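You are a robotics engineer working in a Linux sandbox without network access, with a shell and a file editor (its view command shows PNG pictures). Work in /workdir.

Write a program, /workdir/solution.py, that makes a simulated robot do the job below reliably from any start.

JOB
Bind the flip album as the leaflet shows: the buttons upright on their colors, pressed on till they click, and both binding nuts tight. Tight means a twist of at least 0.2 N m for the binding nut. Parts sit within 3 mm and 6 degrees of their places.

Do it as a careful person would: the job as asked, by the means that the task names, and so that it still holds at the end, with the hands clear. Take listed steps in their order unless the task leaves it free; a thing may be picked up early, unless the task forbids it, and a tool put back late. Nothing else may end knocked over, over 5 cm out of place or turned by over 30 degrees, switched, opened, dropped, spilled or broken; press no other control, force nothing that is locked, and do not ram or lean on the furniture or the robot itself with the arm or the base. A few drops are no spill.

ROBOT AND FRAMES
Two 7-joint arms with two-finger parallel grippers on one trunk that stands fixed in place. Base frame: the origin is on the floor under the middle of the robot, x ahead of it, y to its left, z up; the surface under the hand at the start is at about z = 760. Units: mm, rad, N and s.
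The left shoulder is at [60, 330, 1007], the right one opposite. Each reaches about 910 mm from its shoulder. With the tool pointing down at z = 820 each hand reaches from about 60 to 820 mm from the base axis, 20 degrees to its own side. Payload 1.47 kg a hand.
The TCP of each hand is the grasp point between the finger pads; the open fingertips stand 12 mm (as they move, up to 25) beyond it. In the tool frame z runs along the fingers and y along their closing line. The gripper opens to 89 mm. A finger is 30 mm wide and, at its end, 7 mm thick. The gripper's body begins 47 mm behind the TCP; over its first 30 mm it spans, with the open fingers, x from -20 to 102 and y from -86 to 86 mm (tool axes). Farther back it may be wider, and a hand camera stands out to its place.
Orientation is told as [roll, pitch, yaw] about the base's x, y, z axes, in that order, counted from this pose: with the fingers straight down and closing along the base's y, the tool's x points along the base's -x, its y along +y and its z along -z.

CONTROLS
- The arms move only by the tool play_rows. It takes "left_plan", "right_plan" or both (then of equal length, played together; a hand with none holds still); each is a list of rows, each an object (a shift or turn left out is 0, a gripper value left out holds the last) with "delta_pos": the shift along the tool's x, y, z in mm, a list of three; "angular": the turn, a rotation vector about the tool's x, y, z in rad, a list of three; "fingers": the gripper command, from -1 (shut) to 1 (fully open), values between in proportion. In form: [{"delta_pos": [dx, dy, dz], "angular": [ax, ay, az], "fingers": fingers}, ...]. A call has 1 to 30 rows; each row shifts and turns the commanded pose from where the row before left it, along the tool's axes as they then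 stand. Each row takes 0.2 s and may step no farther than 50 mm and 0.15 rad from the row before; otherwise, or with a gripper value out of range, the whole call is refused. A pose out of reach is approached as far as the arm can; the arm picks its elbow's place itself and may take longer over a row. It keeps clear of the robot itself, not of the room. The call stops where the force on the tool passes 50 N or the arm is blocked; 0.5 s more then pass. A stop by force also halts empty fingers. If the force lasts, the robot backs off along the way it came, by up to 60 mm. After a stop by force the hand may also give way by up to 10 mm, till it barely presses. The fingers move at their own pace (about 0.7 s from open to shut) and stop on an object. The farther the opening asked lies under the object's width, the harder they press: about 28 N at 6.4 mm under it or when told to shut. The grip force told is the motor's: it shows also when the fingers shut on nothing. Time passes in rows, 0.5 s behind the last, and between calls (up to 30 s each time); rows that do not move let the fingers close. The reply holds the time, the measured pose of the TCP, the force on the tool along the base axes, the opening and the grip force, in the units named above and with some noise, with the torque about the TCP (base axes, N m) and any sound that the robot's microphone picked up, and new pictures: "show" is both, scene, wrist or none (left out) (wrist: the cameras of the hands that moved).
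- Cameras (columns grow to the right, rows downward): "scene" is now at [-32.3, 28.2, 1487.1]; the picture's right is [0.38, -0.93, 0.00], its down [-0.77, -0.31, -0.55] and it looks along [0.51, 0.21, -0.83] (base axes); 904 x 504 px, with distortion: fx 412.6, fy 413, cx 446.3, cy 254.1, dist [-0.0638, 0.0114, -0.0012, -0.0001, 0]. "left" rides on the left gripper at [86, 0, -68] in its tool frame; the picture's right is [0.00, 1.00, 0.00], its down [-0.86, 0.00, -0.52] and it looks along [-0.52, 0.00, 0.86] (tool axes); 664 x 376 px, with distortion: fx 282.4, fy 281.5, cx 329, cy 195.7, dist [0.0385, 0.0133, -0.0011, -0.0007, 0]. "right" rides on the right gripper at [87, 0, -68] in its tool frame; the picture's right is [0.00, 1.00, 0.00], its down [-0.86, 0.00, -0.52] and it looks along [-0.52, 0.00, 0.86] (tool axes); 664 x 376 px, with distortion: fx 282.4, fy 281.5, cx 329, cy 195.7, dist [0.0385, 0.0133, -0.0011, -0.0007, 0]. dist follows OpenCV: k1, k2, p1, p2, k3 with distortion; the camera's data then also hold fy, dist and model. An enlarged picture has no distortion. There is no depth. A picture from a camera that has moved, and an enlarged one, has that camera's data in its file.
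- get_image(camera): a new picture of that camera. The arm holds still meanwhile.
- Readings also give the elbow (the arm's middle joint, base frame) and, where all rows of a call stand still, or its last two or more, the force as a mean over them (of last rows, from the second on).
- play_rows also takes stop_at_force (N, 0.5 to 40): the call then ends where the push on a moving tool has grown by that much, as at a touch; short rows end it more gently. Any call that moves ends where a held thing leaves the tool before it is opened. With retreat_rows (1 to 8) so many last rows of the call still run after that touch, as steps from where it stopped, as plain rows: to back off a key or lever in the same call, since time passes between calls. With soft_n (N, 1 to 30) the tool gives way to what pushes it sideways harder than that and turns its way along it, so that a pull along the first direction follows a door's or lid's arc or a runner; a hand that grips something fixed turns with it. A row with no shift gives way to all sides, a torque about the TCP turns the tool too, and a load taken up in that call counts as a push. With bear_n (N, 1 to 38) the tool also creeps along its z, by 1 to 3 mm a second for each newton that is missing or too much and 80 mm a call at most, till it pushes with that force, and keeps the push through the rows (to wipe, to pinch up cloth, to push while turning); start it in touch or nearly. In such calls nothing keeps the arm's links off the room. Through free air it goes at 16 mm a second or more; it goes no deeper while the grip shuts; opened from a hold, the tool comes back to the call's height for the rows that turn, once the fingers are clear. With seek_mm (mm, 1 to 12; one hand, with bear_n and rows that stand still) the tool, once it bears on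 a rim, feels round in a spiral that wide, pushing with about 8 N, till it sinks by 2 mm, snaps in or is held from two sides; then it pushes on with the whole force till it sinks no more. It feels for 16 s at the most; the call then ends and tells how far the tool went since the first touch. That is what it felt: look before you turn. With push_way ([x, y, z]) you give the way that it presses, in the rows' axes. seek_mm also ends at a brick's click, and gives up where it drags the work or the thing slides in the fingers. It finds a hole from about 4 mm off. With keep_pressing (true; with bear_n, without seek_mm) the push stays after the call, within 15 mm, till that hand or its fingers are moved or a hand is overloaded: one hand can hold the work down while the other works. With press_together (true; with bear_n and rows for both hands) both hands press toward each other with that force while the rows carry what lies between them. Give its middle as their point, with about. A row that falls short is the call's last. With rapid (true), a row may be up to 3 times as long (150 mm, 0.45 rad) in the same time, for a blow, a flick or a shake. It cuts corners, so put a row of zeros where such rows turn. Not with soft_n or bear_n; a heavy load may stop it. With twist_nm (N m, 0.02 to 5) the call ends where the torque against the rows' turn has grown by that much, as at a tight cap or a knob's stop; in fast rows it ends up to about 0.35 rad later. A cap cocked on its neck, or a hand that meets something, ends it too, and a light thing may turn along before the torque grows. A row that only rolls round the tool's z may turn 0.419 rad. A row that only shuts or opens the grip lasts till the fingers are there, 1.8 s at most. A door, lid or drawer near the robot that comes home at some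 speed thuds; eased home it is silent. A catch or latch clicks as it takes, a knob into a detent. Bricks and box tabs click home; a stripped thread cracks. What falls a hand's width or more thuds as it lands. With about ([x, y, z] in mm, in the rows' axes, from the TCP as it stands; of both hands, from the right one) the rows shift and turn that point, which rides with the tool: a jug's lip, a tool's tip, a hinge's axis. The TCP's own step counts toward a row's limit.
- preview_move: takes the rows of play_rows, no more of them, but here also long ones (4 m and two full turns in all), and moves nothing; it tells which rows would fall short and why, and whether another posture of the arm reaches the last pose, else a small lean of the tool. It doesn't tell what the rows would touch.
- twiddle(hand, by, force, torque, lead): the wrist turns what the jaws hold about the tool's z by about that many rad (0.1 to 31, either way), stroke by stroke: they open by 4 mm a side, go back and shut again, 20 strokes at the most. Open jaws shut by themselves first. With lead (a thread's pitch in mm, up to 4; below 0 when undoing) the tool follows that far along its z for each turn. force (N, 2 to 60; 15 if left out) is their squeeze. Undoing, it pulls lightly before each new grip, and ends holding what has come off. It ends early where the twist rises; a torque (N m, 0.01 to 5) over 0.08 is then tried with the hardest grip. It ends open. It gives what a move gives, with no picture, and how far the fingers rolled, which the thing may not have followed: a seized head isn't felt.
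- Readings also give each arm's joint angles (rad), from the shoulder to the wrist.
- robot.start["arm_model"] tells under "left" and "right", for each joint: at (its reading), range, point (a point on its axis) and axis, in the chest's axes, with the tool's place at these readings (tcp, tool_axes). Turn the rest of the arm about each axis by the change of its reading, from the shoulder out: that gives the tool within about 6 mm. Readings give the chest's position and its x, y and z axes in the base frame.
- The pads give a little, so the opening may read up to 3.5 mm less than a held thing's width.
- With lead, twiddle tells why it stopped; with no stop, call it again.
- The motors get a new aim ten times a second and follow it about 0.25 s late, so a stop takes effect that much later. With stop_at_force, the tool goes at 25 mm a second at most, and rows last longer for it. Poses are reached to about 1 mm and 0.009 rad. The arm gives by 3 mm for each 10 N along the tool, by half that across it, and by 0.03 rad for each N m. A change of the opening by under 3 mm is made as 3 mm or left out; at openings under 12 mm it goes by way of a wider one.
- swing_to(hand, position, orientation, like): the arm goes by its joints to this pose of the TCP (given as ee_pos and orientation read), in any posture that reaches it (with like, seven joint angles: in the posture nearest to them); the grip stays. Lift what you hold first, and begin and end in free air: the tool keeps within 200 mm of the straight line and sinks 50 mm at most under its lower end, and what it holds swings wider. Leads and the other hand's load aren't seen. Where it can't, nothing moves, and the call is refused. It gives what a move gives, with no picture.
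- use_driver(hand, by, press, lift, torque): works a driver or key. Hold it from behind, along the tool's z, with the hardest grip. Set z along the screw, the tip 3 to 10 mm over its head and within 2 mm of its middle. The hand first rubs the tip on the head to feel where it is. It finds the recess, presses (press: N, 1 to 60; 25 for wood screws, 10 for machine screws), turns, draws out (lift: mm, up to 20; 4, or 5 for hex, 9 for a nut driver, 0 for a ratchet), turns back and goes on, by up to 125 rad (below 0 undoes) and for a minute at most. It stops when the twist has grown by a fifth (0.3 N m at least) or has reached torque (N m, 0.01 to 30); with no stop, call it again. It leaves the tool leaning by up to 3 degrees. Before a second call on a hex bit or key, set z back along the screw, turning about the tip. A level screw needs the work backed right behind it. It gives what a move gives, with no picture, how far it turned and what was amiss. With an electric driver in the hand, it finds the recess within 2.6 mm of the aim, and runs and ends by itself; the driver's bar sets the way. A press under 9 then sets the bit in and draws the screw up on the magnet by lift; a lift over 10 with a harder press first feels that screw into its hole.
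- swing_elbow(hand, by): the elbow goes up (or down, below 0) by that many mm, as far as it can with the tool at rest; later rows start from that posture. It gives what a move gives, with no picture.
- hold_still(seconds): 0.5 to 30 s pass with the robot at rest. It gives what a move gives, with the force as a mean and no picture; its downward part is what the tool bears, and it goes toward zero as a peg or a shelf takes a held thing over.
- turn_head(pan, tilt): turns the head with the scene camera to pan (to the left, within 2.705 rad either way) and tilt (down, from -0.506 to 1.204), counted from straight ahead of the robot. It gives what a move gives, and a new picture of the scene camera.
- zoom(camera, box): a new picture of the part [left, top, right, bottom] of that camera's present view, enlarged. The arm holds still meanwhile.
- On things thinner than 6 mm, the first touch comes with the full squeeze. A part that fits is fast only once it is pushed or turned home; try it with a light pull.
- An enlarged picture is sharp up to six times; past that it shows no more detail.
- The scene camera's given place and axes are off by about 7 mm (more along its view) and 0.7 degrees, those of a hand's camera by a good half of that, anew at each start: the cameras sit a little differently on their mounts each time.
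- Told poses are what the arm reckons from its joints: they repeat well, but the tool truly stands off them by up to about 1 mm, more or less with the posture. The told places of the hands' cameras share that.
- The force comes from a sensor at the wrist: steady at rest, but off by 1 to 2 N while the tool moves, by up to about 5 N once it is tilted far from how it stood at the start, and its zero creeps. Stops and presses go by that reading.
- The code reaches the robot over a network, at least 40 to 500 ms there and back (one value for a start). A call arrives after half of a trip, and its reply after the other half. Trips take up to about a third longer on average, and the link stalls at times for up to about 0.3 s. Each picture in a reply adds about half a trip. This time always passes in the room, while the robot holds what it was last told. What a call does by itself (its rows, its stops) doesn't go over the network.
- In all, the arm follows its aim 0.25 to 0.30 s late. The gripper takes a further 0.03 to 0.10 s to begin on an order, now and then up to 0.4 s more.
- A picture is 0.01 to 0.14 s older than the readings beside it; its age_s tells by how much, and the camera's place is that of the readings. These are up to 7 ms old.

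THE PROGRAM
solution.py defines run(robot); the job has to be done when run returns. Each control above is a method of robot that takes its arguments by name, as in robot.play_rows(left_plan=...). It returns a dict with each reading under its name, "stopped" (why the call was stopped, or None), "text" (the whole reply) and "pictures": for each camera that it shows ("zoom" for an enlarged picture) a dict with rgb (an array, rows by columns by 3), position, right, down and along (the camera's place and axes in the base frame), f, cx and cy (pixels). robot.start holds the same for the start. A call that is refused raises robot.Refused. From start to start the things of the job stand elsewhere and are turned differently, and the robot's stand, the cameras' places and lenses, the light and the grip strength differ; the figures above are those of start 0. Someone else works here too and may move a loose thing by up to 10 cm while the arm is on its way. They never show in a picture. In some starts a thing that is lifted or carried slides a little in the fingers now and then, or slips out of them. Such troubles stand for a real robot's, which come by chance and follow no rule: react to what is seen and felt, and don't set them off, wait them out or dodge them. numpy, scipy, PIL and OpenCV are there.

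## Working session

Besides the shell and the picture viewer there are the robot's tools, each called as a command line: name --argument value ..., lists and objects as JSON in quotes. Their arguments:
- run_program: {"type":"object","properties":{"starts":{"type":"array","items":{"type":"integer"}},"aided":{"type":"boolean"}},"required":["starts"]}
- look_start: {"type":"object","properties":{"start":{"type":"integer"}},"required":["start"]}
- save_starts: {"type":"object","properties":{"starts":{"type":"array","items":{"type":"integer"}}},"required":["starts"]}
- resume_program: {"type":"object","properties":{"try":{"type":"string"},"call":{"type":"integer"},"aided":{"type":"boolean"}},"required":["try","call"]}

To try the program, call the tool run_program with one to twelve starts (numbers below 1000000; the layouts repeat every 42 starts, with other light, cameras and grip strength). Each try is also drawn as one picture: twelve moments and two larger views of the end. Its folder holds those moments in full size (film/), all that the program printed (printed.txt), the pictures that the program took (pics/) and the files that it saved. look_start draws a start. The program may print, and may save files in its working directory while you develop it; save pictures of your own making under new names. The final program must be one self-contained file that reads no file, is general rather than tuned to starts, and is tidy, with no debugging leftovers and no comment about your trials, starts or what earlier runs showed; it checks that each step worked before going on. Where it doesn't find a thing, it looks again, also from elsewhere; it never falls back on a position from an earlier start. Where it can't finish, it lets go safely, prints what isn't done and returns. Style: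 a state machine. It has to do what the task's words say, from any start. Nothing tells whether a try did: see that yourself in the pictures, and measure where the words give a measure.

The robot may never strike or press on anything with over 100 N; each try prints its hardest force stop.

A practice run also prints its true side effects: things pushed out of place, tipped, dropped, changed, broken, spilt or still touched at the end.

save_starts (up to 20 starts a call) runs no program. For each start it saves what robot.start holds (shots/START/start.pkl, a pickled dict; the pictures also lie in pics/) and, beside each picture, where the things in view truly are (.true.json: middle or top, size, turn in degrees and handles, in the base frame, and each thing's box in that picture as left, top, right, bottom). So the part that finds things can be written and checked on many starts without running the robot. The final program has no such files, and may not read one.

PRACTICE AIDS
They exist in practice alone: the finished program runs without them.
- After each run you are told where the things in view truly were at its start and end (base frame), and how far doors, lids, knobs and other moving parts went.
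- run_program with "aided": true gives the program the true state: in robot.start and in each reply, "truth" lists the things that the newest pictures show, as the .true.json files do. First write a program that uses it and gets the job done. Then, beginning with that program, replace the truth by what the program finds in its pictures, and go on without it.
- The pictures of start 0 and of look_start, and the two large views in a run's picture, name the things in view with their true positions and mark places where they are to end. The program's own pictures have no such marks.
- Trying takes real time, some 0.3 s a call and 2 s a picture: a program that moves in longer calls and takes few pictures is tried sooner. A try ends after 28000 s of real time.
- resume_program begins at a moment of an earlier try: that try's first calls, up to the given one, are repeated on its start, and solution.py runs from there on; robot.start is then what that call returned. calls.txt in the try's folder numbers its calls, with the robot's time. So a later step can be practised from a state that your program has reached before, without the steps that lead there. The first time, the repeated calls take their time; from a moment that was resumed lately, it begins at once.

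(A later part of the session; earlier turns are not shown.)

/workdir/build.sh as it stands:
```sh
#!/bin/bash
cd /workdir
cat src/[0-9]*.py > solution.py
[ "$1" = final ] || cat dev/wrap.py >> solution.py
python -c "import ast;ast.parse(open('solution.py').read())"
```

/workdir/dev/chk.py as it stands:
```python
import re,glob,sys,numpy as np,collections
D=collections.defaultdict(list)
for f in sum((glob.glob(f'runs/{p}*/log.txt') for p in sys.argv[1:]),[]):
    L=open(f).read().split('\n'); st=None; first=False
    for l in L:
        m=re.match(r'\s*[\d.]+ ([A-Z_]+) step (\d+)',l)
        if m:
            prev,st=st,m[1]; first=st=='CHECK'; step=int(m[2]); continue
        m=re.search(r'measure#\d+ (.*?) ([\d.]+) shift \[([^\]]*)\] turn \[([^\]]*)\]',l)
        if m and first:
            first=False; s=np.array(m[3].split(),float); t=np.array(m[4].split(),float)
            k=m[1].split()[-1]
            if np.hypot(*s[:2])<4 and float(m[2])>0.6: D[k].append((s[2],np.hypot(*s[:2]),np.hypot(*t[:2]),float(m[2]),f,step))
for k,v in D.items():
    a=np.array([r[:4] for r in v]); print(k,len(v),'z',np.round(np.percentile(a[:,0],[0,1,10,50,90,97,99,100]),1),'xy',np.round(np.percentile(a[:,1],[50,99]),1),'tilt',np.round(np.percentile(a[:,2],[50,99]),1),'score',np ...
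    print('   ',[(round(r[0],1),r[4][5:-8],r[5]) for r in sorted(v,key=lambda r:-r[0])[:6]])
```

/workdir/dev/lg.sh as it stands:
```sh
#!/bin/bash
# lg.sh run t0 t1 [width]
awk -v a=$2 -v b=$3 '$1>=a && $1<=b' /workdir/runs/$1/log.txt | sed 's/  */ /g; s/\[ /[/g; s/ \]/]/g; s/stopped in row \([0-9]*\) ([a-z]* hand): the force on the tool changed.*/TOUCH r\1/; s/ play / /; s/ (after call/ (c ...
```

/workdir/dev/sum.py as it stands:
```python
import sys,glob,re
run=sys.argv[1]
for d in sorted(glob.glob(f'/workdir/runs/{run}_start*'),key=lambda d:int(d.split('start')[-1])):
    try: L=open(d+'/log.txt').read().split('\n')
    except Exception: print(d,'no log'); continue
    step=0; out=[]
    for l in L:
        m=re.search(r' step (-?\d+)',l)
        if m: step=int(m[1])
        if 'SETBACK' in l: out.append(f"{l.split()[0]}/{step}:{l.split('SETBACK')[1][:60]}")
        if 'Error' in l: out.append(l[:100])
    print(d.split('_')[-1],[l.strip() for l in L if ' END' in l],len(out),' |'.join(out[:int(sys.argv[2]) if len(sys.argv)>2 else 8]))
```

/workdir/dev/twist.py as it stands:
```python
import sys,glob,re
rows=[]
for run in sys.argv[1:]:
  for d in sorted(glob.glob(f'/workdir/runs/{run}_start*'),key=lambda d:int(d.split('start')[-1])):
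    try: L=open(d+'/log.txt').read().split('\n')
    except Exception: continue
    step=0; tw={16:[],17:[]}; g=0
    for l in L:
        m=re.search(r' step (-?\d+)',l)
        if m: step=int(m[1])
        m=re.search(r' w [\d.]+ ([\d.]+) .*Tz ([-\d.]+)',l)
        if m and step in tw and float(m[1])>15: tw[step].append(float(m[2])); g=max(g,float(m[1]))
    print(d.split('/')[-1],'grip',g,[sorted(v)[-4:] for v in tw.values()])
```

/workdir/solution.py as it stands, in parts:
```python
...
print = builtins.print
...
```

run_program --starts '[213,214,215,216,217,218,219,220,221,222,223,224]' --aided false

```text
start 213: the program ran to its end; ended at 1150 s after 541 calls; force stops 0; side effects: none; picture: runs/070_start213/film.png
truly, at the start (base frame, mm): spacer strip middle [337.0, -90.0, 778.0], turned -90.0 degrees; green album page middle [373.0, 395.0, 779.0], turned -90.0 degrees; spacer strip middle [381.0, -90.0, 778.0], turned -90.0 degrees; cream album page middle [477.0, 550.0, 779.0], turned -90.0 degrees; spacer strip middle [425.0, -90.0, 778.0], turned -90.0 degrees; purple album page middle [373.0, 65.0, 779.0], turned -90.0 degrees; spacer strip middle [469.0, -90.0, 778.0], turned -90.0 degrees; orange album page middle [373.0, 550.0, 779.0], turned -90.0 degrees; spacer strip middle [513.0, -90.0, 778.0], turned -90.0 degrees; album front cover middle [477.0, 395.0, 778.0], turned -90.0 degrees; washer middle [345.0, 260.0, 776.0], turned -90.0 degrees; washer middle [345.0, 200.0, 776.0], turned -90.0 degrees; pumpkin button middle [467.0, 93.0, 771.0], turned -131.0 degrees; ghost button middle [543.0, 88.0, 770.0], turned 115.0 degrees; cat button middle [547.0, 250.0, 768.0], turned -12.0 degrees; bat button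 middle [505.0, 271.0, 771.0], turned 57.0 degrees
truly, at the end (base frame, mm): spacer strip middle [445.0, 229.0, 816.0], turned -90.0 degrees; green album page middle [425.0, 230.0, 791.0], turned -90.0 degrees; spacer strip middle [445.0, 230.0, 800.0], turned -90.0 degrees; cream album page middle [425.0, 230.0, 799.0], turned -90.0 degrees; spacer strip middle [445.0, 230.0, 784.0], turned -90.0 degrees; purple album page middle [425.0, 230.0, 807.0], turned -90.0 degrees; spacer strip middle [445.0, 229.0, 792.0], turned -90.0 degrees; orange album page middle [425.0, 229.0, 815.0], turned -90.0 degrees; spacer strip middle [445.0, 229.0, 808.0], turned -90.0 degrees; album front cover middle [425.0, 230.0, 822.0], turned -90.0 degrees; washer middle [445.0, 269.0, 823.0], turned 53.0 degrees; washer middle [445.0, 189.0, 823.0], turned 52.0 degrees; pumpkin button middle [413.0, 272.0, 827.0], turned -91.0 degrees; ghost button middle [413.0, 244.0, 827.0], turned -90.0 degrees; cat button middle [412.0, 216.0, 827.0], turned -89.0 degrees; bat button middle [412.0, 188.0, 827.0], turned -90.0 degrees
The album is bound.

start 214: the program ran to its end; ended at 1235 s after 527 calls; force stops 0; side effects: none; picture: runs/070_start214/film.png
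truly, at the start (base frame, mm): spacer strip middle [387.0, -90.0, 778.0], turned -90.0 degrees; green album page middle [423.0, 395.0, 779.0], turned -90.0 degrees; spacer strip middle [431.0, -90.0, 778.0], turned -90.0 degrees; cream album page middle [527.0, 550.0, 779.0], turned -90.0 degrees; spacer strip middle [475.0, -90.0, 778.0], turned -90.0 degrees; purple album page middle [423.0, 65.0, 779.0], turned -90.0 degrees; spacer strip middle [519.0, -90.0, 778.0], turned -90.0 degrees; orange album page middle [423.0, 550.0, 779.0], turned -90.0 degrees; spacer strip middle [563.0, -90.0, 778.0], turned -90.0 degrees; album front cover middle [527.0, 395.0, 778.0], turned -90.0 degrees; washer middle [395.0, 260.0, 776.0], turned -90.0 degrees; washer middle [395.0, 200.0, 776.0], turned -90.0 degrees; pumpkin button middle [388.0, 300.0, 771.0], turned -39.0 degrees; ghost button middle [604.0, 252.0, 765.0], turned 1.0 degrees; cat button middle [549.0, 252.0, 771.0], turned -47.0 degrees; bat button middle [589.0, 37.0, 771.0], turned 146.0 degrees
truly, at the end (base frame, mm): spacer strip middle [495.0, 230.0, 816.0], turned -90.0 degrees; green album page middle [475.0, 230.0, 791.0], turned -91.0 degrees; spacer strip middle [495.0, 229.0, 800.0], turned -91.0 degrees; cream album page middle [475.0, 230.0, 799.0], turned -91.0 degrees; spacer strip middle [495.0, 230.0, 784.0], turned -91.0 degrees; purple album page middle [475.0, 230.0, 807.0], turned -91.0 degrees; spacer strip middle [495.0, 230.0, 792.0], turned -91.0 degrees; orange album page middle [475.0, 230.0, 815.0], turned -90.0 degrees; spacer strip middle [495.0, 230.0, 808.0], turned -91.0 degrees; album front cover middle [475.0, 230.0, 822.0], turned -91.0 degrees; washer middle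 [495.0, 270.0, 823.0], turned 56.0 degrees; washer middle [495.0, 190.0, 823.0], turned -89.0 degrees; pumpkin button middle [463.0, 272.0, 827.0], turned -91.0 degrees; ghost button middle [462.0, 244.0, 827.0], turned -90.0 degrees; cat button middle [462.0, 216.0, 827.0], turned -91.0 degrees; bat button middle [462.0, 188.0, 827.0], turned -91.0 degrees
The album is bound.

start 215: the program ran to its end; ended at 1237 s after 563 calls; force stops 0; side effects: none; picture: runs/070_start215/film.png
truly, at the start (base frame, mm): spacer strip middle [537.0, -240.0, 778.0], turned -90.0 degrees; green album page middle [573.0, 245.0, 779.0], turned -90.0 degrees; spacer strip middle [581.0, -240.0, 778.0], turned -90.0 degrees; cream album page middle [677.0, 400.0, 779.0], turned -90.0 degrees; spacer strip middle [625.0, -240.0, 778.0], turned -90.0 degrees; purple album page middle [573.0, -85.0, 779.0], turned -90.0 degrees; spacer strip middle [669.0, -240.0, 778.0], turned -90.0 degrees; orange album page middle [573.0, 400.0, 779.0], turned -90.0 degrees; spacer strip middle [713.0, -240.0, 778.0], turned -90.0 degrees; album front cover middle [677.0, 245.0, 778.0], turned -90.0 degrees; washer middle [545.0, 110.0, 776.0], turned -90.0 degrees; washer middle [545.0, 50.0, 776.0], turned -90.0 degrees; pumpkin button middle [503.0, -193.0, 768.0], turned -24.0 degrees; ghost button middle [725.0, 3.0, 771.0], turned 40.0 degrees; cat button middle [632.0, -36.0, 771.0], turned -51.0 degrees; bat button middle [755.0, -300.0, 765.0], turned -137.0 degrees
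truly, at the end (base frame, mm): spacer strip middle [646.0, 81.0, 816.0], turned 89.0 degrees; green album page middle [626.0, 80.0, 791.0], turned -90.0 degrees; spacer strip middle [646.0, 81.0, 800.0], turned 90.0 degrees; cream album page middle [626.0, 80.0, 799.0], turned -90.0 degrees; spacer strip middle [646.0, 81.0, 784.0], turned 90.0 degrees; purple album page middle [626.0, 81.0, 807.0], turned -90.0 degrees; spacer strip middle [646.0, 81.0, 792.0], turned 90.0 degrees; orange album page middle [626.0, 80.0, 815.0], turned -91.0 degrees; spacer strip middle [646.0, 81.0, 808.0], turned 90.0 degrees; album front cover middle [626.0, 81.0, 822.0], turned -91.0 degrees; washer middle [646.0, 121.0, 823.0], turned -1.0 degrees; washer middle [646.0, 40.0, 823.0], turned 51.0 degrees; pumpkin button middle [613.0, 123.0, 827.0], turned -91.0 degrees; ghost button middle [613.0, 95.0, 827.0], turned -91.0 degrees; cat button middle [613.0, 67.0, 827.0], turned -91.0 degrees; bat button middle [612.0, 39.0, 827.0], turned -91.0 degrees
The album is bound.

start 216: the program ran to its end; ended at 1116 s after 526 calls; force stops 0; side effects: none; picture: runs/070_start216/film.png
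truly, at the start (base frame, mm): spacer strip middle [437.0, -140.0, 778.0], turned -90.0 degrees; green album page middle [473.0, 345.0, 779.0], turned -90.0 degrees; spacer strip middle [481.0, -140.0, 778.0], turned -90.0 degrees; cream album page middle [577.0, 500.0, 779.0], turned -90.0 degrees; spacer strip middle [525.0, -140.0, 778.0], turned -90.0 degrees; purple album page middle [473.0, 15.0, 779.0], turned -90.0 degrees; spacer strip middle [569.0, -140.0, 778.0], turned -90.0 degrees; orange album page middle [473.0, 500.0, 779.0], turned -90.0 degrees; spacer strip middle [613.0, -140.0, 778.0], turned -90.0 degrees; album front cover middle [577.0, 345.0, 778.0], turned -90.0 degrees; washer middle [445.0, 210.0, 776.0], turned -90.0 degrees; washer middle [445.0, 150.0, 776.0], turned -90.0 degrees; pumpkin button middle [570.0, -3.0, 771.0], turned -147.0 degrees; ghost button middle [523.0, -229.0, 769.0], turned 67.0 degrees; cat button middle [419.0, -52.0, 771.0], turned -81.0 degrees; bat button middle [531.0, 100.0, 771.0], turned 104.0 degrees
truly, at the end (base frame, mm): spacer strip middle [546.0, 180.0, 816.0], turned -90.0 degrees; green album page middle [526.0, 180.0, 791.0], turned -91.0 degrees; spacer strip middle [546.0, 180.0, 800.0], turned -90.0 degrees; cream album page middle [526.0, 180.0, 799.0], turned -90.0 degrees; spacer strip middle [546.0, 180.0, 784.0], turned -90.0 degrees; purple album page middle [526.0, 180.0, 807.0], turned -90.0 degrees; spacer strip middle [546.0, 180.0, 792.0], turned -91.0 degrees; orange album page middle [526.0, 180.0, 815.0], turned -90.0 degrees; spacer strip middle [546.0, 180.0, 808.0], turned -90.0 degrees; album front cover middle [526.0, 180.0, 822.0], turned -90.0 degrees; washer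 middle [545.0, 220.0, 823.0], turned -17.0 degrees; washer middle [546.0, 140.0, 823.0], turned 22.0 degrees; pumpkin button middle [513.0, 222.0, 827.0], turned -90.0 degrees; ghost button middle [513.0, 194.0, 827.0], turned -90.0 degrees; cat button middle [513.0, 166.0, 827.0], turned -90.0 degrees; bat button middle [513.0, 138.0, 827.0], turned -90.0 degrees
The album is bound.

start 217: the program ran to its end; ended at 1324 s after 576 calls; force stops 0; side effects: none; picture: runs/070_start217/film.png
truly, at the start (base frame, mm): spacer strip middle [487.0, -340.0, 778.0], turned -90.0 degrees; green album page middle [523.0, 145.0, 779.0], turned -90.0 degrees; spacer strip middle [531.0, -340.0, 778.0], turned -90.0 degrees; cream album page middle [627.0, 300.0, 779.0], turned -90.0 degrees; spacer strip middle [575.0, -340.0, 778.0], turned -90.0 degrees; purple album page middle [523.0, -185.0, 779.0], turned -90.0 degrees; spacer strip middle [619.0, -340.0, 778.0], turned -90.0 degrees; orange album page middle [523.0, 300.0, 779.0], turned -90.0 degrees; spacer strip middle [663.0, -340.0, 778.0], turned -90.0 degrees; album front cover middle [627.0, 145.0, 778.0], turned -90.0 degrees; washer middle [495.0, 10.0, 776.0], turned -90.0 degrees; washer middle [495.0, -50.0, 776.0], turned -90.0 degrees; pumpkin button middle [694.0, -181.0, 770.0], turned 145.0 degrees; ghost button middle [457.0, -162.0, 770.0], turned 45.0 degrees; cat button middle [585.0, -212.0, 771.0], turned 28.0 degrees; bat button middle [694.0, -109.0, 770.0], turned -102.0 degrees
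truly, at the end (base frame, mm): spacer strip middle [596.0, -19.0, 816.0], turned -90.0 degrees; green album page middle [575.0, -19.0, 791.0], turned -90.0 degrees; spacer strip middle [595.0, -19.0, 800.0], turned -90.0 degrees; cream album page middle [575.0, -20.0, 799.0], turned -90.0 degrees; spacer strip middle [595.0, -19.0, 784.0], turned -90.0 degrees; purple album page middle [575.0, -19.0, 807.0], turned -91.0 degrees; spacer strip middle [595.0, -19.0, 792.0], turned -90.0 degrees; orange album page middle [576.0, -20.0, 815.0], turned -90.0 degrees; spacer strip middle [596.0, -19.0, 808.0], turned -90.0 degrees; album front cover middle [576.0, -20.0, 822.0], turned -90.0 degrees; washer middle [596.0, 20.0, 823.0], turned -65.0 degrees; washer middle [595.0, -60.0, 823.0], turned 4.0 degrees; pumpkin button middle [563.0, 22.0, 827.0], turned -90.0 degrees; ghost button middle [563.0, -6.0, 827.0], turned -90.0 degrees; cat button middle [562.0, -34.0, 827.0], turned -90.0 degrees; bat button middle [562.0, -62.0, 827.0], turned -89.0 degrees
The album is bound.

start 218: the program ran to its end; ended at 1177 s after 517 calls; force stops 0; side effects: none; picture: runs/070_start218/film.png
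truly, at the start (base frame, mm): spacer strip middle [387.0, -90.0, 778.0], turned -90.0 degrees; green album page middle [423.0, 395.0, 779.0], turned -90.0 degrees; spacer strip middle [431.0, -90.0, 778.0], turned -90.0 degrees; cream album page middle [527.0, 550.0, 779.0], turned -90.0 degrees; spacer strip middle [475.0, -90.0, 778.0], turned -90.0 degrees; purple album page middle [423.0, 65.0, 779.0], turned -90.0 degrees; spacer strip middle [519.0, -90.0, 778.0], turned -90.0 degrees; orange album page middle [423.0, 550.0, 779.0], turned -90.0 degrees; spacer strip middle [563.0, -90.0, 778.0], turned -90.0 degrees; album front cover middle [527.0, 395.0, 778.0], turned -90.0 degrees; washer middle [395.0, 260.0, 776.0], turned -90.0 degrees; washer middle [395.0, 200.0, 776.0], turned -90.0 degrees; pumpkin button middle [516.0, 59.0, 771.0], turned 174.0 degrees; ghost button middle [571.0, 34.0, 771.0], turned 103.0 degrees; cat button middle [548.0, 176.0, 771.0], turned 65.0 degrees; bat button middle [432.0, 212.0, 771.0], turned 94.0 degrees
truly, at the end (base frame, mm): spacer strip middle [495.0, 230.0, 816.0], turned -91.0 degrees; green album page middle [475.0, 231.0, 791.0], turned -90.0 degrees; spacer strip middle [495.0, 230.0, 800.0], turned -90.0 degrees; cream album page middle [475.0, 230.0, 799.0], turned -90.0 degrees; spacer strip middle [495.0, 231.0, 784.0], turned -90.0 degrees; purple album page middle [476.0, 231.0, 807.0], turned -90.0 degrees; spacer strip middle [496.0, 231.0, 792.0], turned -90.0 degrees; orange album page middle [476.0, 231.0, 815.0], turned -90.0 degrees; spacer strip middle [496.0, 230.0, 808.0], turned -90.0 degrees; album front cover middle [476.0, 231.0, 822.0], turned -91.0 degrees; washer middle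 [496.0, 271.0, 823.0], turned -68.0 degrees; washer middle [495.0, 191.0, 823.0], turned -43.0 degrees; pumpkin button middle [463.0, 273.0, 827.0], turned -90.0 degrees; ghost button middle [463.0, 245.0, 827.0], turned -91.0 degrees; cat button middle [462.0, 217.0, 827.0], turned -90.0 degrees; bat button middle [462.0, 189.0, 827.0], turned -90.0 degrees
The album is bound.

start 219: the program ran to its end; ended at 1324 s after 559 calls; force stops 0; side effects: none; picture: runs/070_start219/film.png
truly, at the start (base frame, mm): spacer strip middle [337.0, -140.0, 778.0], turned -90.0 degrees; green album page middle [373.0, 345.0, 779.0], turned -90.0 degrees; spacer strip middle [381.0, -140.0, 778.0], turned -90.0 degrees; cream album page middle [477.0, 500.0, 779.0], turned -90.0 degrees; spacer strip middle [425.0, -140.0, 778.0], turned -90.0 degrees; purple album page middle [373.0, 15.0, 779.0], turned -90.0 degrees; spacer strip middle [469.0, -140.0, 778.0], turned -90.0 degrees; orange album page middle [373.0, 500.0, 779.0], turned -90.0 degrees; spacer strip middle [513.0, -140.0, 778.0], turned -90.0 degrees; album front cover middle [477.0, 345.0, 778.0], turned -90.0 degrees; washer middle [345.0, 210.0, 776.0], turned -90.0 degrees; washer middle [345.0, 150.0, 776.0], turned -90.0 degrees; pumpkin button middle [558.0, 35.0, 765.0], turned 62.0 degrees; ghost button middle [552.0, 223.0, 765.0], turned -33.0 degrees; cat button middle [488.0, 121.0, 771.0], turned 103.0 degrees; bat button middle [535.0, -38.0, 771.0], turned -3.0 degrees
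truly, at the end (base frame, mm): spacer strip middle [446.0, 181.0, 816.0], turned -90.0 degrees; green album page middle [425.0, 180.0, 791.0], turned -91.0 degrees; spacer strip middle [445.0, 180.0, 800.0], turned -91.0 degrees; cream album page middle [425.0, 180.0, 799.0], turned -91.0 degrees; spacer strip middle [445.0, 180.0, 784.0], turned -91.0 degrees; purple album page middle [425.0, 180.0, 807.0], turned -91.0 degrees; spacer strip middle [445.0, 180.0, 792.0], turned -91.0 degrees; orange album page middle [425.0, 180.0, 815.0], turned -91.0 degrees; spacer strip middle [445.0, 180.0, 808.0], turned -91.0 degrees; album front cover middle [426.0, 180.0, 822.0], turned -90.0 degrees; washer middle [446.0, 220.0, 823.0], turned -157.0 degrees; washer middle [445.0, 140.0, 823.0], turned -38.0 degrees; pumpkin button middle [413.0, 222.0, 827.0], turned -91.0 degrees; ghost button middle [413.0, 194.0, 827.0], turned -91.0 degrees; cat button middle [412.0, 166.0, 827.0], turned -91.0 degrees; bat button middle [412.0, 138.0, 827.0], turned -90.0 degrees
The album is bound.

start 220: the program ran to its end; ended at 1250 s after 561 calls; force stops 0; side effects: none; picture: runs/070_start220/film.png
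truly, at the start (base frame, mm): spacer strip middle [437.0, -290.0, 778.0], turned -90.0 degrees; green album page middle [473.0, 195.0, 779.0], turned -90.0 degrees; spacer strip middle [481.0, -290.0, 778.0], turned -90.0 degrees; cream album page middle [577.0, 350.0, 779.0], turned -90.0 degrees; spacer strip middle [525.0, -290.0, 778.0], turned -90.0 degrees; purple album page middle [473.0, -135.0, 779.0], turned -90.0 degrees; spacer strip middle [569.0, -290.0, 778.0], turned -90.0 degrees; orange album page middle [473.0, 350.0, 779.0], turned -90.0 degrees; spacer strip middle [613.0, -290.0, 778.0], turned -90.0 degrees; album front cover middle [577.0, 195.0, 778.0], turned -90.0 degrees; washer middle [445.0, 60.0, 776.0], turned -90.0 degrees; washer middle [445.0, 0.0, 776.0], turned -90.0 degrees; pumpkin button middle [544.0, -73.0, 771.0], turned -5.0 degrees; ghost button middle [621.0, -187.0, 771.0], turned -73.0 degrees; cat button middle [639.0, -75.0, 771.0], turned 109.0 degrees; bat button middle [635.0, 302.0, 771.0], turned -83.0 degrees
truly, at the end (base frame, mm): spacer strip middle [544.0, 29.0, 816.0], turned -91.0 degrees; green album page middle [524.0, 30.0, 791.0], turned -91.0 degrees; spacer strip middle [545.0, 29.0, 800.0], turned -91.0 degrees; cream album page middle [525.0, 29.0, 799.0], turned -91.0 degrees; spacer strip middle [545.0, 29.0, 784.0], turned -91.0 degrees; purple album page middle [525.0, 30.0, 807.0], turned -91.0 degrees; spacer strip middle [545.0, 29.0, 792.0], turned -91.0 degrees; orange album page middle [524.0, 29.0, 815.0], turned -91.0 degrees; spacer strip middle [545.0, 29.0, 808.0], turned -91.0 degrees; album front cover middle [525.0, 29.0, 822.0], turned -90.0 degrees; washer middle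 [545.0, 69.0, 823.0], turned -115.0 degrees; washer middle [544.0, -11.0, 823.0], turned 17.0 degrees; pumpkin button middle [512.0, 71.0, 827.0], turned -90.0 degrees; ghost button middle [512.0, 43.0, 827.0], turned -90.0 degrees; cat button middle [512.0, 15.0, 827.0], turned -90.0 degrees; bat button middle [512.0, -13.0, 827.0], turned -91.0 degrees
The album is bound.

start 221: the program ran to its end; ended at 1077 s after 500 calls; force stops 0; side effects: none; picture: runs/070_start221/film.png
truly, at the start (base frame, mm): spacer strip middle [337.0, -140.0, 778.0], turned -90.0 degrees; green album page middle [373.0, 345.0, 779.0], turned -90.0 degrees; spacer strip middle [381.0, -140.0, 778.0], turned -90.0 degrees; cream album page middle [477.0, 500.0, 779.0], turned -90.0 degrees; spacer strip middle [425.0, -140.0, 778.0], turned -90.0 degrees; purple album page middle [373.0, 15.0, 779.0], turned -90.0 degrees; spacer strip middle [469.0, -140.0, 778.0], turned -90.0 degrees; orange album page middle [373.0, 500.0, 779.0], turned -90.0 degrees; spacer strip middle [513.0, -140.0, 778.0], turned -90.0 degrees; album front cover middle [477.0, 345.0, 778.0], turned -90.0 degrees; washer middle [345.0, 210.0, 776.0], turned -90.0 degrees; washer middle [345.0, 150.0, 776.0], turned -90.0 degrees; pumpkin button middle [422.0, -242.0, 765.0], turned 179.0 degrees; ghost button middle [501.0, 198.0, 771.0], turned 65.0 degrees; cat button middle [304.0, 132.0, 769.0], turned -1.0 degrees; bat button middle [431.0, 4.0, 771.0], turned 59.0 degrees
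truly, at the end (base frame, mm): spacer strip middle [445.0, 179.0, 816.0], turned -90.0 degrees; green album page middle [425.0, 179.0, 791.0], turned -90.0 degrees; spacer strip middle [445.0, 179.0, 800.0], turned -90.0 degrees; cream album page middle [426.0, 179.0, 799.0], turned -90.0 degrees; spacer strip middle [445.0, 179.0, 784.0], turned -90.0 degrees; purple album page middle [425.0, 179.0, 807.0], turned -90.0 degrees; spacer strip middle [446.0, 179.0, 792.0], turned -90.0 degrees; orange album page middle [425.0, 179.0, 815.0], turned -91.0 degrees; spacer strip middle [445.0, 179.0, 808.0], turned -90.0 degrees; album front cover middle [425.0, 179.0, 822.0], turned -90.0 degrees; washer middle [445.0, 219.0, 823.0], turned 51.0 degrees; washer middle [445.0, 139.0, 823.0], turned 55.0 degrees; pumpkin button middle [412.0, 221.0, 827.0], turned -90.0 degrees; ghost button middle [412.0, 193.0, 827.0], turned -89.0 degrees; cat button middle [412.0, 165.0, 827.0], turned -90.0 degrees; bat button middle [412.0, 137.0, 827.0], turned -91.0 degrees
The album is bound.

start 222: the program ran to its end; ended at 1343 s after 614 calls; force stops 0; side effects: none; picture: runs/070_start222/film.png
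truly, at the start (base frame, mm): spacer strip middle [487.0, -140.0, 778.0], turned -90.0 degrees; green album page middle [523.0, 345.0, 779.0], turned -90.0 degrees; spacer strip middle [531.0, -140.0, 778.0], turned -90.0 degrees; cream album page middle [627.0, 500.0, 779.0], turned -90.0 degrees; spacer strip middle [575.0, -140.0, 778.0], turned -90.0 degrees; purple album page middle [523.0, 15.0, 779.0], turned -90.0 degrees; spacer strip middle [619.0, -140.0, 778.0], turned -90.0 degrees; orange album page middle [523.0, 500.0, 779.0], turned -90.0 degrees; spacer strip middle [663.0, -140.0, 778.0], turned -90.0 degrees; album front cover middle [627.0, 345.0, 778.0], turned -90.0 degrees; washer middle [495.0, 210.0, 776.0], turned -90.0 degrees; washer middle [495.0, 150.0, 776.0], turned -90.0 degrees; pumpkin button middle [456.0, 15.0, 770.0], turned 104.0 degrees; ghost button middle [524.0, 113.0, 771.0], turned 122.0 degrees; cat button middle [592.0, -37.0, 771.0], turned 17.0 degrees; bat button middle [694.0, -55.0, 769.0], turned 151.0 degrees
truly, at the end (base frame, mm): spacer strip middle [595.0, 179.0, 808.0], turned -90.0 degrees; green album page middle [575.0, 179.0, 791.0], turned -90.0 degrees; spacer strip middle [595.0, 179.0, 800.0], turned -91.0 degrees; cream album page middle [575.0, 179.0, 799.0], turned -91.0 degrees; spacer strip middle [595.0, 180.0, 784.0], turned -91.0 degrees; purple album page middle [575.0, 180.0, 807.0], turned -90.0 degrees; spacer strip middle [595.0, 180.0, 792.0], turned 89.0 degrees; orange album page middle [575.0, 179.0, 815.0], turned -90.0 degrees; spacer strip middle [595.0, 180.0, 816.0], turned -90.0 degrees; album front cover middle [576.0, 179.0, 822.0], turned -91.0 degrees; washer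 middle [595.0, 219.0, 823.0], turned 62.0 degrees; washer middle [594.0, 139.0, 823.0], turned -1.0 degrees; pumpkin button middle [563.0, 222.0, 827.0], turned -90.0 degrees; ghost button middle [563.0, 194.0, 827.0], turned -90.0 degrees; cat button middle [562.0, 166.0, 827.0], turned -90.0 degrees; bat button middle [562.0, 138.0, 827.0], turned -91.0 degrees
The album is bound.

start 223: the program ran to its end; ended at 1301 s after 591 calls; force stops 0; side effects: none; picture: runs/070_start223/film.png
truly, at the start (base frame, mm): spacer strip middle [537.0, -190.0, 778.0], turned -90.0 degrees; green album page middle [573.0, 295.0, 779.0], turned -90.0 degrees; spacer strip middle [581.0, -190.0, 778.0], turned -90.0 degrees; cream album page middle [677.0, 450.0, 779.0], turned -90.0 degrees; spacer strip middle [625.0, -190.0, 778.0], turned -90.0 degrees; purple album page middle [573.0, -35.0, 779.0], turned -90.0 degrees; spacer strip middle [669.0, -190.0, 778.0], turned -90.0 degrees; orange album page middle [573.0, 450.0, 779.0], turned -90.0 degrees; spacer strip middle [713.0, -190.0, 778.0], turned -90.0 degrees; album front cover middle [677.0, 295.0, 778.0], turned -90.0 degrees; washer middle [545.0, 160.0, 776.0], turned -90.0 degrees; washer middle [545.0, 100.0, 776.0], turned -90.0 degrees; pumpkin button middle [502.0, 200.0, 768.0], turned 111.0 degrees; ghost button middle [665.0, -46.0, 771.0], turned -105.0 degrees; cat button middle [557.0, 61.0, 771.0], turned -39.0 degrees; bat button middle [504.0, -186.0, 769.0], turned 167.0 degrees
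truly, at the end (base frame, mm): spacer strip middle [645.0, 130.0, 792.0], turned -91.0 degrees; green album page middle [625.0, 130.0, 791.0], turned -90.0 degrees; spacer strip middle [645.0, 130.0, 784.0], turned 90.0 degrees; cream album page middle [625.0, 130.0, 799.0], turned -91.0 degrees; spacer strip middle [645.0, 130.0, 800.0], turned 89.0 degrees; purple album page middle [625.0, 130.0, 807.0], turned -90.0 degrees; spacer strip middle [645.0, 130.0, 808.0], turned -90.0 degrees; orange album page middle [625.0, 130.0, 815.0], turned -90.0 degrees; spacer strip middle [645.0, 130.0, 816.0], turned -90.0 degrees; album front cover middle [625.0, 130.0, 822.0], turned -90.0 degrees; washer middle [645.0, 169.0, 823.0], turned 52.0 degrees; washer middle [645.0, 89.0, 823.0], turned 51.0 degrees; pumpkin button middle [612.0, 172.0, 827.0], turned -91.0 degrees; ghost button middle [612.0, 144.0, 827.0], turned -91.0 degrees; cat button middle [612.0, 116.0, 827.0], turned -91.0 degrees; bat button middle [612.0, 88.0, 827.0], turned -91.0 degrees
The album is bound.

start 224: the program ran to its end; ended at 1189 s after 539 calls; force stops 0; side effects: none; picture: runs/070_start224/film.png
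truly, at the start (base frame, mm): spacer strip middle [487.0, -190.0, 778.0], turned -90.0 degrees; green album page middle [523.0, 295.0, 779.0], turned -90.0 degrees; spacer strip middle [531.0, -190.0, 778.0], turned -90.0 degrees; cream album page middle [627.0, 450.0, 779.0], turned -90.0 degrees; spacer strip middle [575.0, -190.0, 778.0], turned -90.0 degrees; purple album page middle [523.0, -35.0, 779.0], turned -90.0 degrees; spacer strip middle [619.0, -190.0, 778.0], turned -90.0 degrees; orange album page middle [523.0, 450.0, 779.0], turned -90.0 degrees; spacer strip middle [663.0, -190.0, 778.0], turned -90.0 degrees; album front cover middle [627.0, 295.0, 778.0], turned -90.0 degrees; washer middle [495.0, 160.0, 776.0], turned -90.0 degrees; washer middle [495.0, 100.0, 776.0], turned -90.0 degrees; pumpkin button middle [702.0, -168.0, 765.0], turned 161.0 degrees; ghost button middle [671.0, 193.0, 771.0], turned 5.0 degrees; cat button middle [453.0, -22.0, 768.0], turned -160.0 degrees; bat button middle [684.0, 72.0, 771.0], turned -112.0 degrees
truly, at the end (base frame, mm): spacer strip middle [595.0, 129.0, 816.0], turned -90.0 degrees; green album page middle [575.0, 129.0, 791.0], turned -90.0 degrees; spacer strip middle [595.0, 130.0, 800.0], turned -91.0 degrees; cream album page middle [575.0, 129.0, 799.0], turned -91.0 degrees; spacer strip middle [595.0, 129.0, 784.0], turned 89.0 degrees; purple album page middle [576.0, 129.0, 807.0], turned -91.0 degrees; spacer strip middle [595.0, 129.0, 792.0], turned 89.0 degrees; orange album page middle [575.0, 130.0, 815.0], turned -90.0 degrees; spacer strip middle [595.0, 129.0, 808.0], turned 90.0 degrees; album front cover middle [575.0, 130.0, 822.0], turned -90.0 degrees; washer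 middle [595.0, 170.0, 823.0], turned 5.0 degrees; washer middle [595.0, 89.0, 823.0], turned -104.0 degrees; pumpkin button middle [563.0, 172.0, 827.0], turned -91.0 degrees; ghost button middle [562.0, 144.0, 827.0], turned -91.0 degrees; cat button middle [562.0, 116.0, 827.0], turned -91.0 degrees; bat button middle [562.0, 88.0, 827.0], turned -91.0 degrees
The album is bound.
```

```bash
cd /workdir; python dev/sum.py 070 8 | cut -c1-220; python dev/twist.py 070 | cut -c1-200; python dev/chk.py 070 | cut -c1-200 | tail -20
```

```text
start213 ['1149.7 END 18'] 1 53.4/0: the spacer slipped out of the fingers
start214 ['1234.5 END 18'] 0 
start215 ['1237.4 END 18'] 0 
start216 ['1115.9 END 18'] 0 
start217 ['1323.8 END 18'] 2 1089.8/17: the fingers met something over the nut |1106.4/17: the fingers met something over the nut
start218 ['1176.9 END 18'] 0 
start219 ['1324.1 END 18'] 1 535.1/10: the pumpkin button slipped out of the fingers
start220 ['1250.1 END 18'] 4 354.3/7: the orange page slipped out of the fingers |795.5/16: the nut slipped out of the fingers |1022.4/17: the fingers met something over the nut |1044.2/17: the fingers met something over
start221 ['1076.7 END 18'] 0 
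start222 ['1342.8 END 18'] 3 607.3/12: the fingers did not get hold of the cat button |615.6/12: the cat button is not where it was seen |1120.2/17: the nut slipped out of the fingers
start223 ['1301.1 END 18'] 0 
start224 ['1188.8 END 18'] 0 
070_start213 grip 25.3 [[0.19, 0.2, 0.21, 0.31], [0.22, 0.24, 0.24, 0.25]]
070_start214 grip 25.5 [[0.2, 0.22, 0.24, 0.32], [0.18, 0.2, 0.25, 0.27]]
070_start215 grip 28.5 [[0.22, 0.23, 0.28, 0.3], [0.26, 0.27, 0.28, 0.3]]
070_start216 grip 28.6 [[0.2, 0.22, 0.25, 0.3], [0.22, 0.22, 0.26, 0.29]]
070_start217 grip 28.5 [[0.22, 0.23, 0.25, 0.33], [0.23, 0.25, 0.27, 0.31]]
070_start218 grip 26.7 [[0.16, 0.18, 0.25, 0.3], [0.22, 0.25, 0.26, 0.28]]
070_start219 grip 28.3 [[0.16, 0.17, 0.2, 0.3], [0.22, 0.24, 0.25, 0.27]]
070_start220 grip 28.5 [[0.27, 0.28, 0.28, 0.39], [0.14, 0.18, 0.2, 0.3]]
070_start221 grip 27.7 [[0.26, 0.27, 0.28, 0.31], [0.26, 0.28, 0.3, 0.34]]
070_start222 grip 21.5 [[0.2, 0.2, 0.22, 0.27], [0.2, 0.21, 0.21, 0.22]]
070_start223 grip 28.5 [[0.22, 0.24, 0.26, 0.28], [0.19, 0.21, 0.26, 0.29]]
070_start224 grip 28.8 [[0.24, 0.28, 0.28, 0.33], [0.22, 0.28, 0.3, 0.31]]
spacer 60 z [-2.2 -2.1 -1.  -0.1  0.9  1.3  2.   2.5] xy [0.8 1.7] tilt [0.6 2.8] score [0.69 0.78 0.82]
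    [(np.float64(2.5), '070_start215', 2), (np.float64(1.7), '070_start215', 6), (np.float64(1.2), '070_start217', 6), (np.float64(1.0), '070_start218', 6), (np.float64(0.9), '070_start215', 0), (np.f
page 48 z [0.2 0.2 0.3 0.9 1.5 1.5 1.7 1.8] xy [0.7 1.7] tilt [0.6 1.8] score [0.78 0.8  0.86]
    [(np.float64(1.8), '070_start218', 3), (np.float64(1.5), '070_start218', 5), (np.float64(1.5), '070_start216', 3), (np.float64(1.5), '070_start221', 3), (np.float64(1.5), '070_start221', 5), (np.f
cover 12 z [0.6 0.6 0.7 1.  1.3 1.4 1.4 1.4] xy [0.4 1.1] tilt [0.2 0.3] score [0.88 0.9  0.92]
    [(np.float64(1.4), '070_start221', 9), (np.float64(1.3), '070_start218', 9), (np.float64(1.3), '070_start216', 9), (np.float64(1.1), '070_start219', 9), (np.float64(1.0), '070_start222', 9), (np.f
button 48 z [-0.4 -0.3 -0.1  0.3  0.7  1.1  1.1  1.2] xy [0.7 1.6] tilt [0.4 0.7] score [0.86 0.9  0.93]
    [(np.float64(1.2), '070_start216', 11), (np.float64(1.1), '070_start217', 12), (np.float64(1.0), '070_start217', 11), (np.float64(0.9), '070_start213', 11), (np.float64(0.7), '070_start224', 11), 
washer 24 z [0.8 0.8 0.9 1.6 2.2 2.7 2.9 3. ] xy [0.8 2.1] tilt [0.5 1.2] score [0.81 0.82 0.84]
    [(np.float64(3.0), '070_start216', 15), (np.float64(2.5), '070_start217', 15), (np.float64(2.2), '070_start219', 14), (np.float64(2.0), '070_start220', 14), (np.float64(2.0), '070_start221', 15), 
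nut 24 z [0.6 0.6 1.  1.6 2.  2.1 2.2 2.2] xy [0.6 1.2] tilt [0.3 0.8] score [0.78 0.81 0.87]
    [(np.float64(2.2), '070_start218', 16), (np.float64(2.1), '070_start218', 17), (np.float64(2.0), '070_start216', 17), (np.float64(2.0), '070_start224', 17), (np.float64(1.9), '070_start215', 16), 
```

```bash
cd /workdir; ./build.sh final; wc -l solution.py; awk 'length>132 {print FILENAME": "FNR": "length}' solution.py; grep -nE "truth|pickle|open\(|import time|TODO|XXX|debug|trial|print\(" solution.py; python - <<'E'
import ast,re,collections
src=open('/workdir/solution.py').read(); t=ast.parse(src)
words=collections.Counter(re.findall(r'[A-Za-z_][A-Za-z_0-9]*',src))
names=set()
for n in ast.walk(t):
    if isinstance(n,(ast.FunctionDef,ast.ClassDef)): names.add(n.name)
    elif isinstance(n,ast.Name) and isinstance(n.ctx,ast.Store) and n.id.isupper(): names.add(n.id)
    elif isinstance(n,(ast.Import,ast.ImportFrom)): names|={a.asname or a.name for a in n.names}
    elif isinstance(n,ast.Attribute) and isinstance(n.ctx,ast.Store): names.add(n.attr)
print('used once:',sorted(n for n in names if words[n]<2))
E
```

```text
2196 solution.py
1657:                print(f'Setback: {setback}.')
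2003:        print('Not done:', ', '.join(step.kind.name for step in STEPS[self.bench.done if self.bench else 0:]))
2008:        print('The album is bound.')
used once: ['combinations']
```

View /workdir/runs/070_start222/film.png

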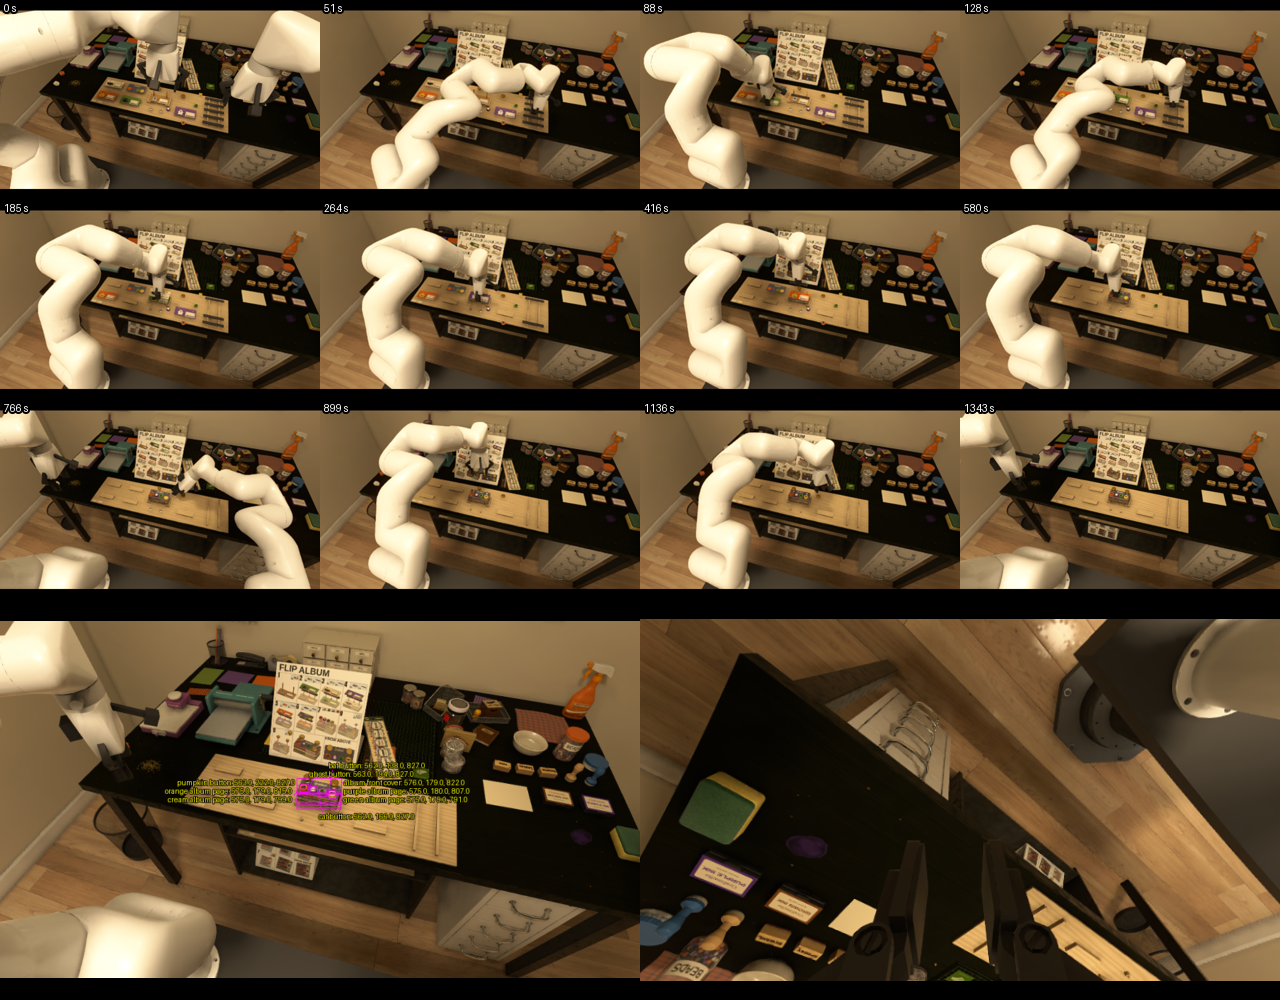

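```bash
cd /workdir; cat dev/twist.py; dev/lg.sh 070_start222 1270 1345 170 | cut -c1-170 | awk '{$1=$1};1' | tail -62; cat dev/exp_nut.py | head -60
```

```text
import sys,glob,re
rows=[]
for run in sys.argv[1:]:
  for d in sorted(glob.glob(f'/workdir/runs/{run}_start*'),key=lambda d:int(d.split('start')[-1])):
    try: L=open(d+'/log.txt').read().split('\n')
    except Exception: continue
    step=0; tw={16:[],17:[]}; g=0
    for l in L:
        m=re.search(r' step (-?\d+)',l)
        if m: step=int(m[1])
        m=re.search(r' w [\d.]+ ([\d.]+) .*Tz ([-\d.]+)',l)
        if m and step in tw and float(m[1])>15: tw[step].append(float(m[2])); g=max(g,float(m[1]))
    print(d.split('/')[-1],'grip',g,[sorted(v)[-4:] for v in tw.values()])
1312.5 c586 twid l 0 [595. 140. 859.4] [0.02 0. 1.73] F [-0.2 -0.3 -0.5] w 37.6 0.2 Tz -0.02 14.556 the twist at the wrist rose to the torque asked for
1313.3 c587 l 1 [595. 140. 859.4] [0.02 0. 1.73] F [0. -0.3 -0.3] w 37.6 0.0 Tz -0.02
1315.5 c588 l 8 [595.3 140.2 861.3] [0. -0. 2.82] F [-0.4 0.3 -0.3] w 37.6 0.1 Tz -0.02
1316.5 c589 l 1 [595.5 140.4 861.6] [0. 0. 2.81] F [0.2 -0.3 -0.2] w 24.8 20.8 Tz -0.05
1317.3 c590 l 1 [595.4 140.3 861.6] [0. 0. 2.73] F [-1.1 -0.5 0.9] w 24.8 20.7 Tz 0.07
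1318.2 c591 l 1 [595.4 140.2 861.6] [0. 0. 2.66] F [-0.7 -0.1 2.7] w 24.8 21.3 Tz 0.12
1319.0 c592 l 1 [595.4 140.2 861.6] [0. 0. 2.58] F [-2.2 0.5 4.4] w 24.8 21.0 Tz 0.12
1319.8 c593 l 1 [595.3 140.2 861.5] [0. 0. 2.49] F [-0.3 -2. 2.9] w 24.8 20.7 Tz 0.12
1320.6 c594 l 1 [595.2 140.2 861.5] [0. 0. 2.42] F [-0.8 -0.6 3.6] w 24.8 20.7 Tz 0.15
1321.4 c595 l 1 [595.2 140.2 861.5] [0. 0. 2.34] F [0.5 -2.1 2.8] w 24.8 21.3 Tz 0.17
1322.2 c596 l 1 [595.3 140.2 861.5] [0. 0. 2.26] F [-1.3 -2.2 2.4] w 24.8 21.2 Tz 0.18
1323.0 c597 l 1 [595.1 140.2 861.5] [0. 0. 2.19] F [-0.7 -2.4 3.9] w 24.8 21.0 Tz 0.21
1323.8 c598 l 1 [595.4 139.8 861.4] [0. -0. 2.1] F [-2.1 -2. 4.] w 24.8 20.7 Tz 0.19
1324.6 c599 l 1 [595.7 139.9 861.2] [0. 0. 2.03] F [-2.2 -2. 3.7] w 24.8 20.9 Tz 0.19
1325.4 c600 l 1 [595.4 140.2 861.1] [0. -0. 1.94] F [-0.7 -1.8 3.3] w 24.8 20.3 Tz 0.17
1326.2 c601 l 1 [595.3 140.5 861.] [0. 0. 1.86] F [-0.9 -1.5 3.6] w 24.8 20.7 Tz 0.14
1327.0 c602 l 1 [595.2 141.1 860.9] [-0. 0. 1.78] F [-0.2 -2.1 2.4] w 24.4 21.1 Tz 0.17
1327.8 c603 l 1 [595.3 141.5 860.8] [0. -0. 1.71] F [-2.2 -0.2 3.4] w 24.8 21.4 Tz 0.22
1328.7 c604 l 1 [595.4 141. 860.7] [0. -0. 1.63] F [-1.6 -0.3 2.7] w 24.8 21.2 Tz 0.2
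1329.5 c605 l 1 [595.5 140.6 860.6] [0. -0.01 1.55] F [-1.8 -0.5 2.7] w 24.8 21.1 Tz 0.18
1330.3 c606 l 1 [595.3 140.3 860.6] [0. 0. 1.47] F [-0.9 -0.3 1.7] w 24.8 20.6 Tz 0.14
1331.2 c607 l 1 [595.4 140.9 860.5] [0. 0. 1.39] F [-1. 1.3 0.4] w 24.4 20.7 Tz 0.16
1332.0 c608 l 1 [595.1 140.1 860.6] [0. -0. 1.31] F [-1.8 2.1 1.] w 24.8 21.1 Tz 0.21
1333.0 c609 l 1 [595.2 139.9 860.6] [0. -0. 1.3] F [-0.4 -0.1 -0.4] w 36.8 0.0 Tz -0.02
1334.1 c610 l 2 [595.7 140.3 873.4] [0. -0. 1.3] F [-0.5 -0.1 -0.3] w 36.8 0.1 Tz -0.02
1334.1 CHECK step 17 (c 610)
1336.1 c611 l 6 [600.2 159.4 951.6] [-0. 0. 1.3] F [-0.3 -0.2 -0.4] w 69.5 0.2 Tz -0.02
1336.1 measure#107 nut 0.81 shift [-0.37 0.57 1.42] turn [-0. -0.69 -7.4] [594.98 140.9 842.74] yaw -7.3 lean [-0. -0.7]
1336.1 CHOOSE step 18 (c 612)
1336.1 FINISH step 18 (c 612)
1341.4 c613 l 22 [331.3 541.5 1058.9] [-0. 0. 2.26] F [-0.2 -0.4 -0.5] w 69.5 0.0 q [-0.5 -0.5 -0.1 2.2 -0. 1.4 -1.5] Tz -0.02
1342.8 c614 swin l 0 [330.1 540.1 1059.9] [-0. -0. 2.26] F [-0.5 -0.1 -0.7] w 69.5 0.0 Tz -0.01
1342.8 END 18

# ---- experiment: nuts only
_reg = Job.register
def _register(self):
    nxt = _reg(self); self.bench.done = 16; return nxt
Job.register = _register
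def nut_yaw(self, tag=''):
    hand, seat = self.hand, self.bench.seat()
    _quiet[0] = True
    v = hand.view_past(seat.body[::7], 6)
    s = measure(v, seat, 3, NUT.yaws(0.2), [raised(seat.pose, h) for h in (1.5,)])
    _quiet[0] = False
    tr = [(t['yaw'], t['centre']) for t in (self.link.now.get('truth') or []) if 'nut' in t['name'] and np.hypot(*(np.array(t['centre'][:2]) - seat.pose[:2, 3])) < 10]
    log('   NUT', tag, f'{s.score:.2f} yaw15 {np.degrees(yaw_of(s.part.pose)) % 15:.1f} z {s.part.pose[2,3]:.1f} tool {np.degrees(heading(hand.pose)):.1f} Tz {hand.reading("torque")[2]}', tr)
def _tighten(self):
    hand, seat, width = self.hand, self.bench.seat().pose, 2 * NUT.radius
    tool = tool_at(seat[:3, 3] + UP * (fingertip(width) - 7), hand.bearing(hand.pose) - np.pi)
    hand.travel(raised(tool, 25), self.bench.relief(plus=[Part(NUT, raised(seat, 7))]), width + 12)
    hand.approach(tool, UP, (0,))
    def back():
        hand.grip(width + 12); hand.go(tool)
    for _ in range(3):
        r = self.link.call('twiddle', hand=hand.name, by=18, torque=0.08, lead=1.0); hand.aim = hand.pose
        log(r['text'][:900].replace('\n', ' | '))
        back()
        if r['stopped']: break
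    nut_yaw(self, 'seated')
    if self.bench.done == 16:
        for stroke in range(2):
            hand.grip(0)
            for T in screwing(hand.aim, seat[:3, 3], 1.2 if not stroke else 0.5, 0.1 if not stroke else 0.05):
                hand.play([T]); nut_yaw(self, 'slow')
            back(); nut_yaw(self, 'after slow')
        for lim, step in ((0.2, 0.06), (0.24, 0.06), (0.28, 0.06), (0.4, 0.06), (0.4, 0.15), (0.4, 0.4)):
            hand.grip(0)
            hand.play(screwing(hand.aim, seat[:3, 3], 1.2, step), twist_nm=lim)
            back(); nut_yaw(self, f'after {lim} {step}')
    else:
        for lim in (0.15, 0.2, 0.25, 0.3, 0.4):
            r = self.link.call('twiddle', hand=hand.name, by=3, torque=lim, lead=1.0, force=60); hand.aim = hand.pose
            back(); nut_yaw(self, f'after twiddle {lim}')
    hand.grip(0)
    for k in range(1, 9):
        hand.play([pose(seat[:3, 3], (0, 0, 0.04)) @ pose(-seat[:3, 3]) @ hand.aim]); nut_yaw(self, 'undo')
    back()
    self.fast = True
    self.withdraw()
    return self.check
Job.tighten = _tighten
```

```bash
cd /workdir; python dev/twist.py 055 061 066 067 | sort -k3 -n | head -14 | cut -c1-160; ls runs | sed 's/_.*//' | uniq | tail -25 | tr '\n' ' '
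```

```text
066_start182 grip 0 [[], []]
067_start212 grip 0 [[], []]
067_start197 grip 21.6 [[0.21, 0.22, 0.22, 0.31], [0.25, 0.28, 0.28, 0.29]]
066_start181 grip 21.8 [[0.21, 0.22, 0.22, 0.23], [0.2, 0.23, 0.25, 0.26]]
055_start25 grip 21.9 [[0.21, 0.23, 0.25, 0.26], [0.18, 0.19, 0.2, 0.26]]
067_start194 grip 22.7 [[0.25, 0.25, 0.28, 0.3], [0.23, 0.24, 0.24, 0.25]]
061_start141 grip 23.7 [[0.21, 0.21, 0.22, 0.24], [0.18, 0.2, 0.21, 0.25]]
055_start21 grip 24.5 [[0.22, 0.23, 0.24, 0.25], [0.23, 0.24, 0.25, 0.25]]
067_start190 grip 24.6 [[0.25, 0.26, 0.26, 0.31], [0.2, 0.21, 0.23, 0.33]]
067_start191 grip 24.6 [[0.21, 0.21, 0.22, 0.26], [0.22, 0.23, 0.24, 0.3]]
055_start29 grip 26.7 [[0.23, 0.24, 0.27, 0.3], [0.21, 0.23, 0.26, 0.3]]
061_start146 grip 27.6 [[0.25, 0.26, 0.28, 0.4], [0.24, 0.25, 0.28, 0.34]]
061_start149 grip 27.7 [[0.26, 0.26, 0.27, 0.27], [0.24, 0.27, 0.28, 0.29]]
067_start211 grip 28.3 [[0.26, 0.27, 0.3, 0.33], [0.22, 0.24, 0.24, 0.29]]
046 047 048 049 050 051 052 053 054 055 056 057 058 059 060 061 062 063 064 065 066 067 068 069 070 
```

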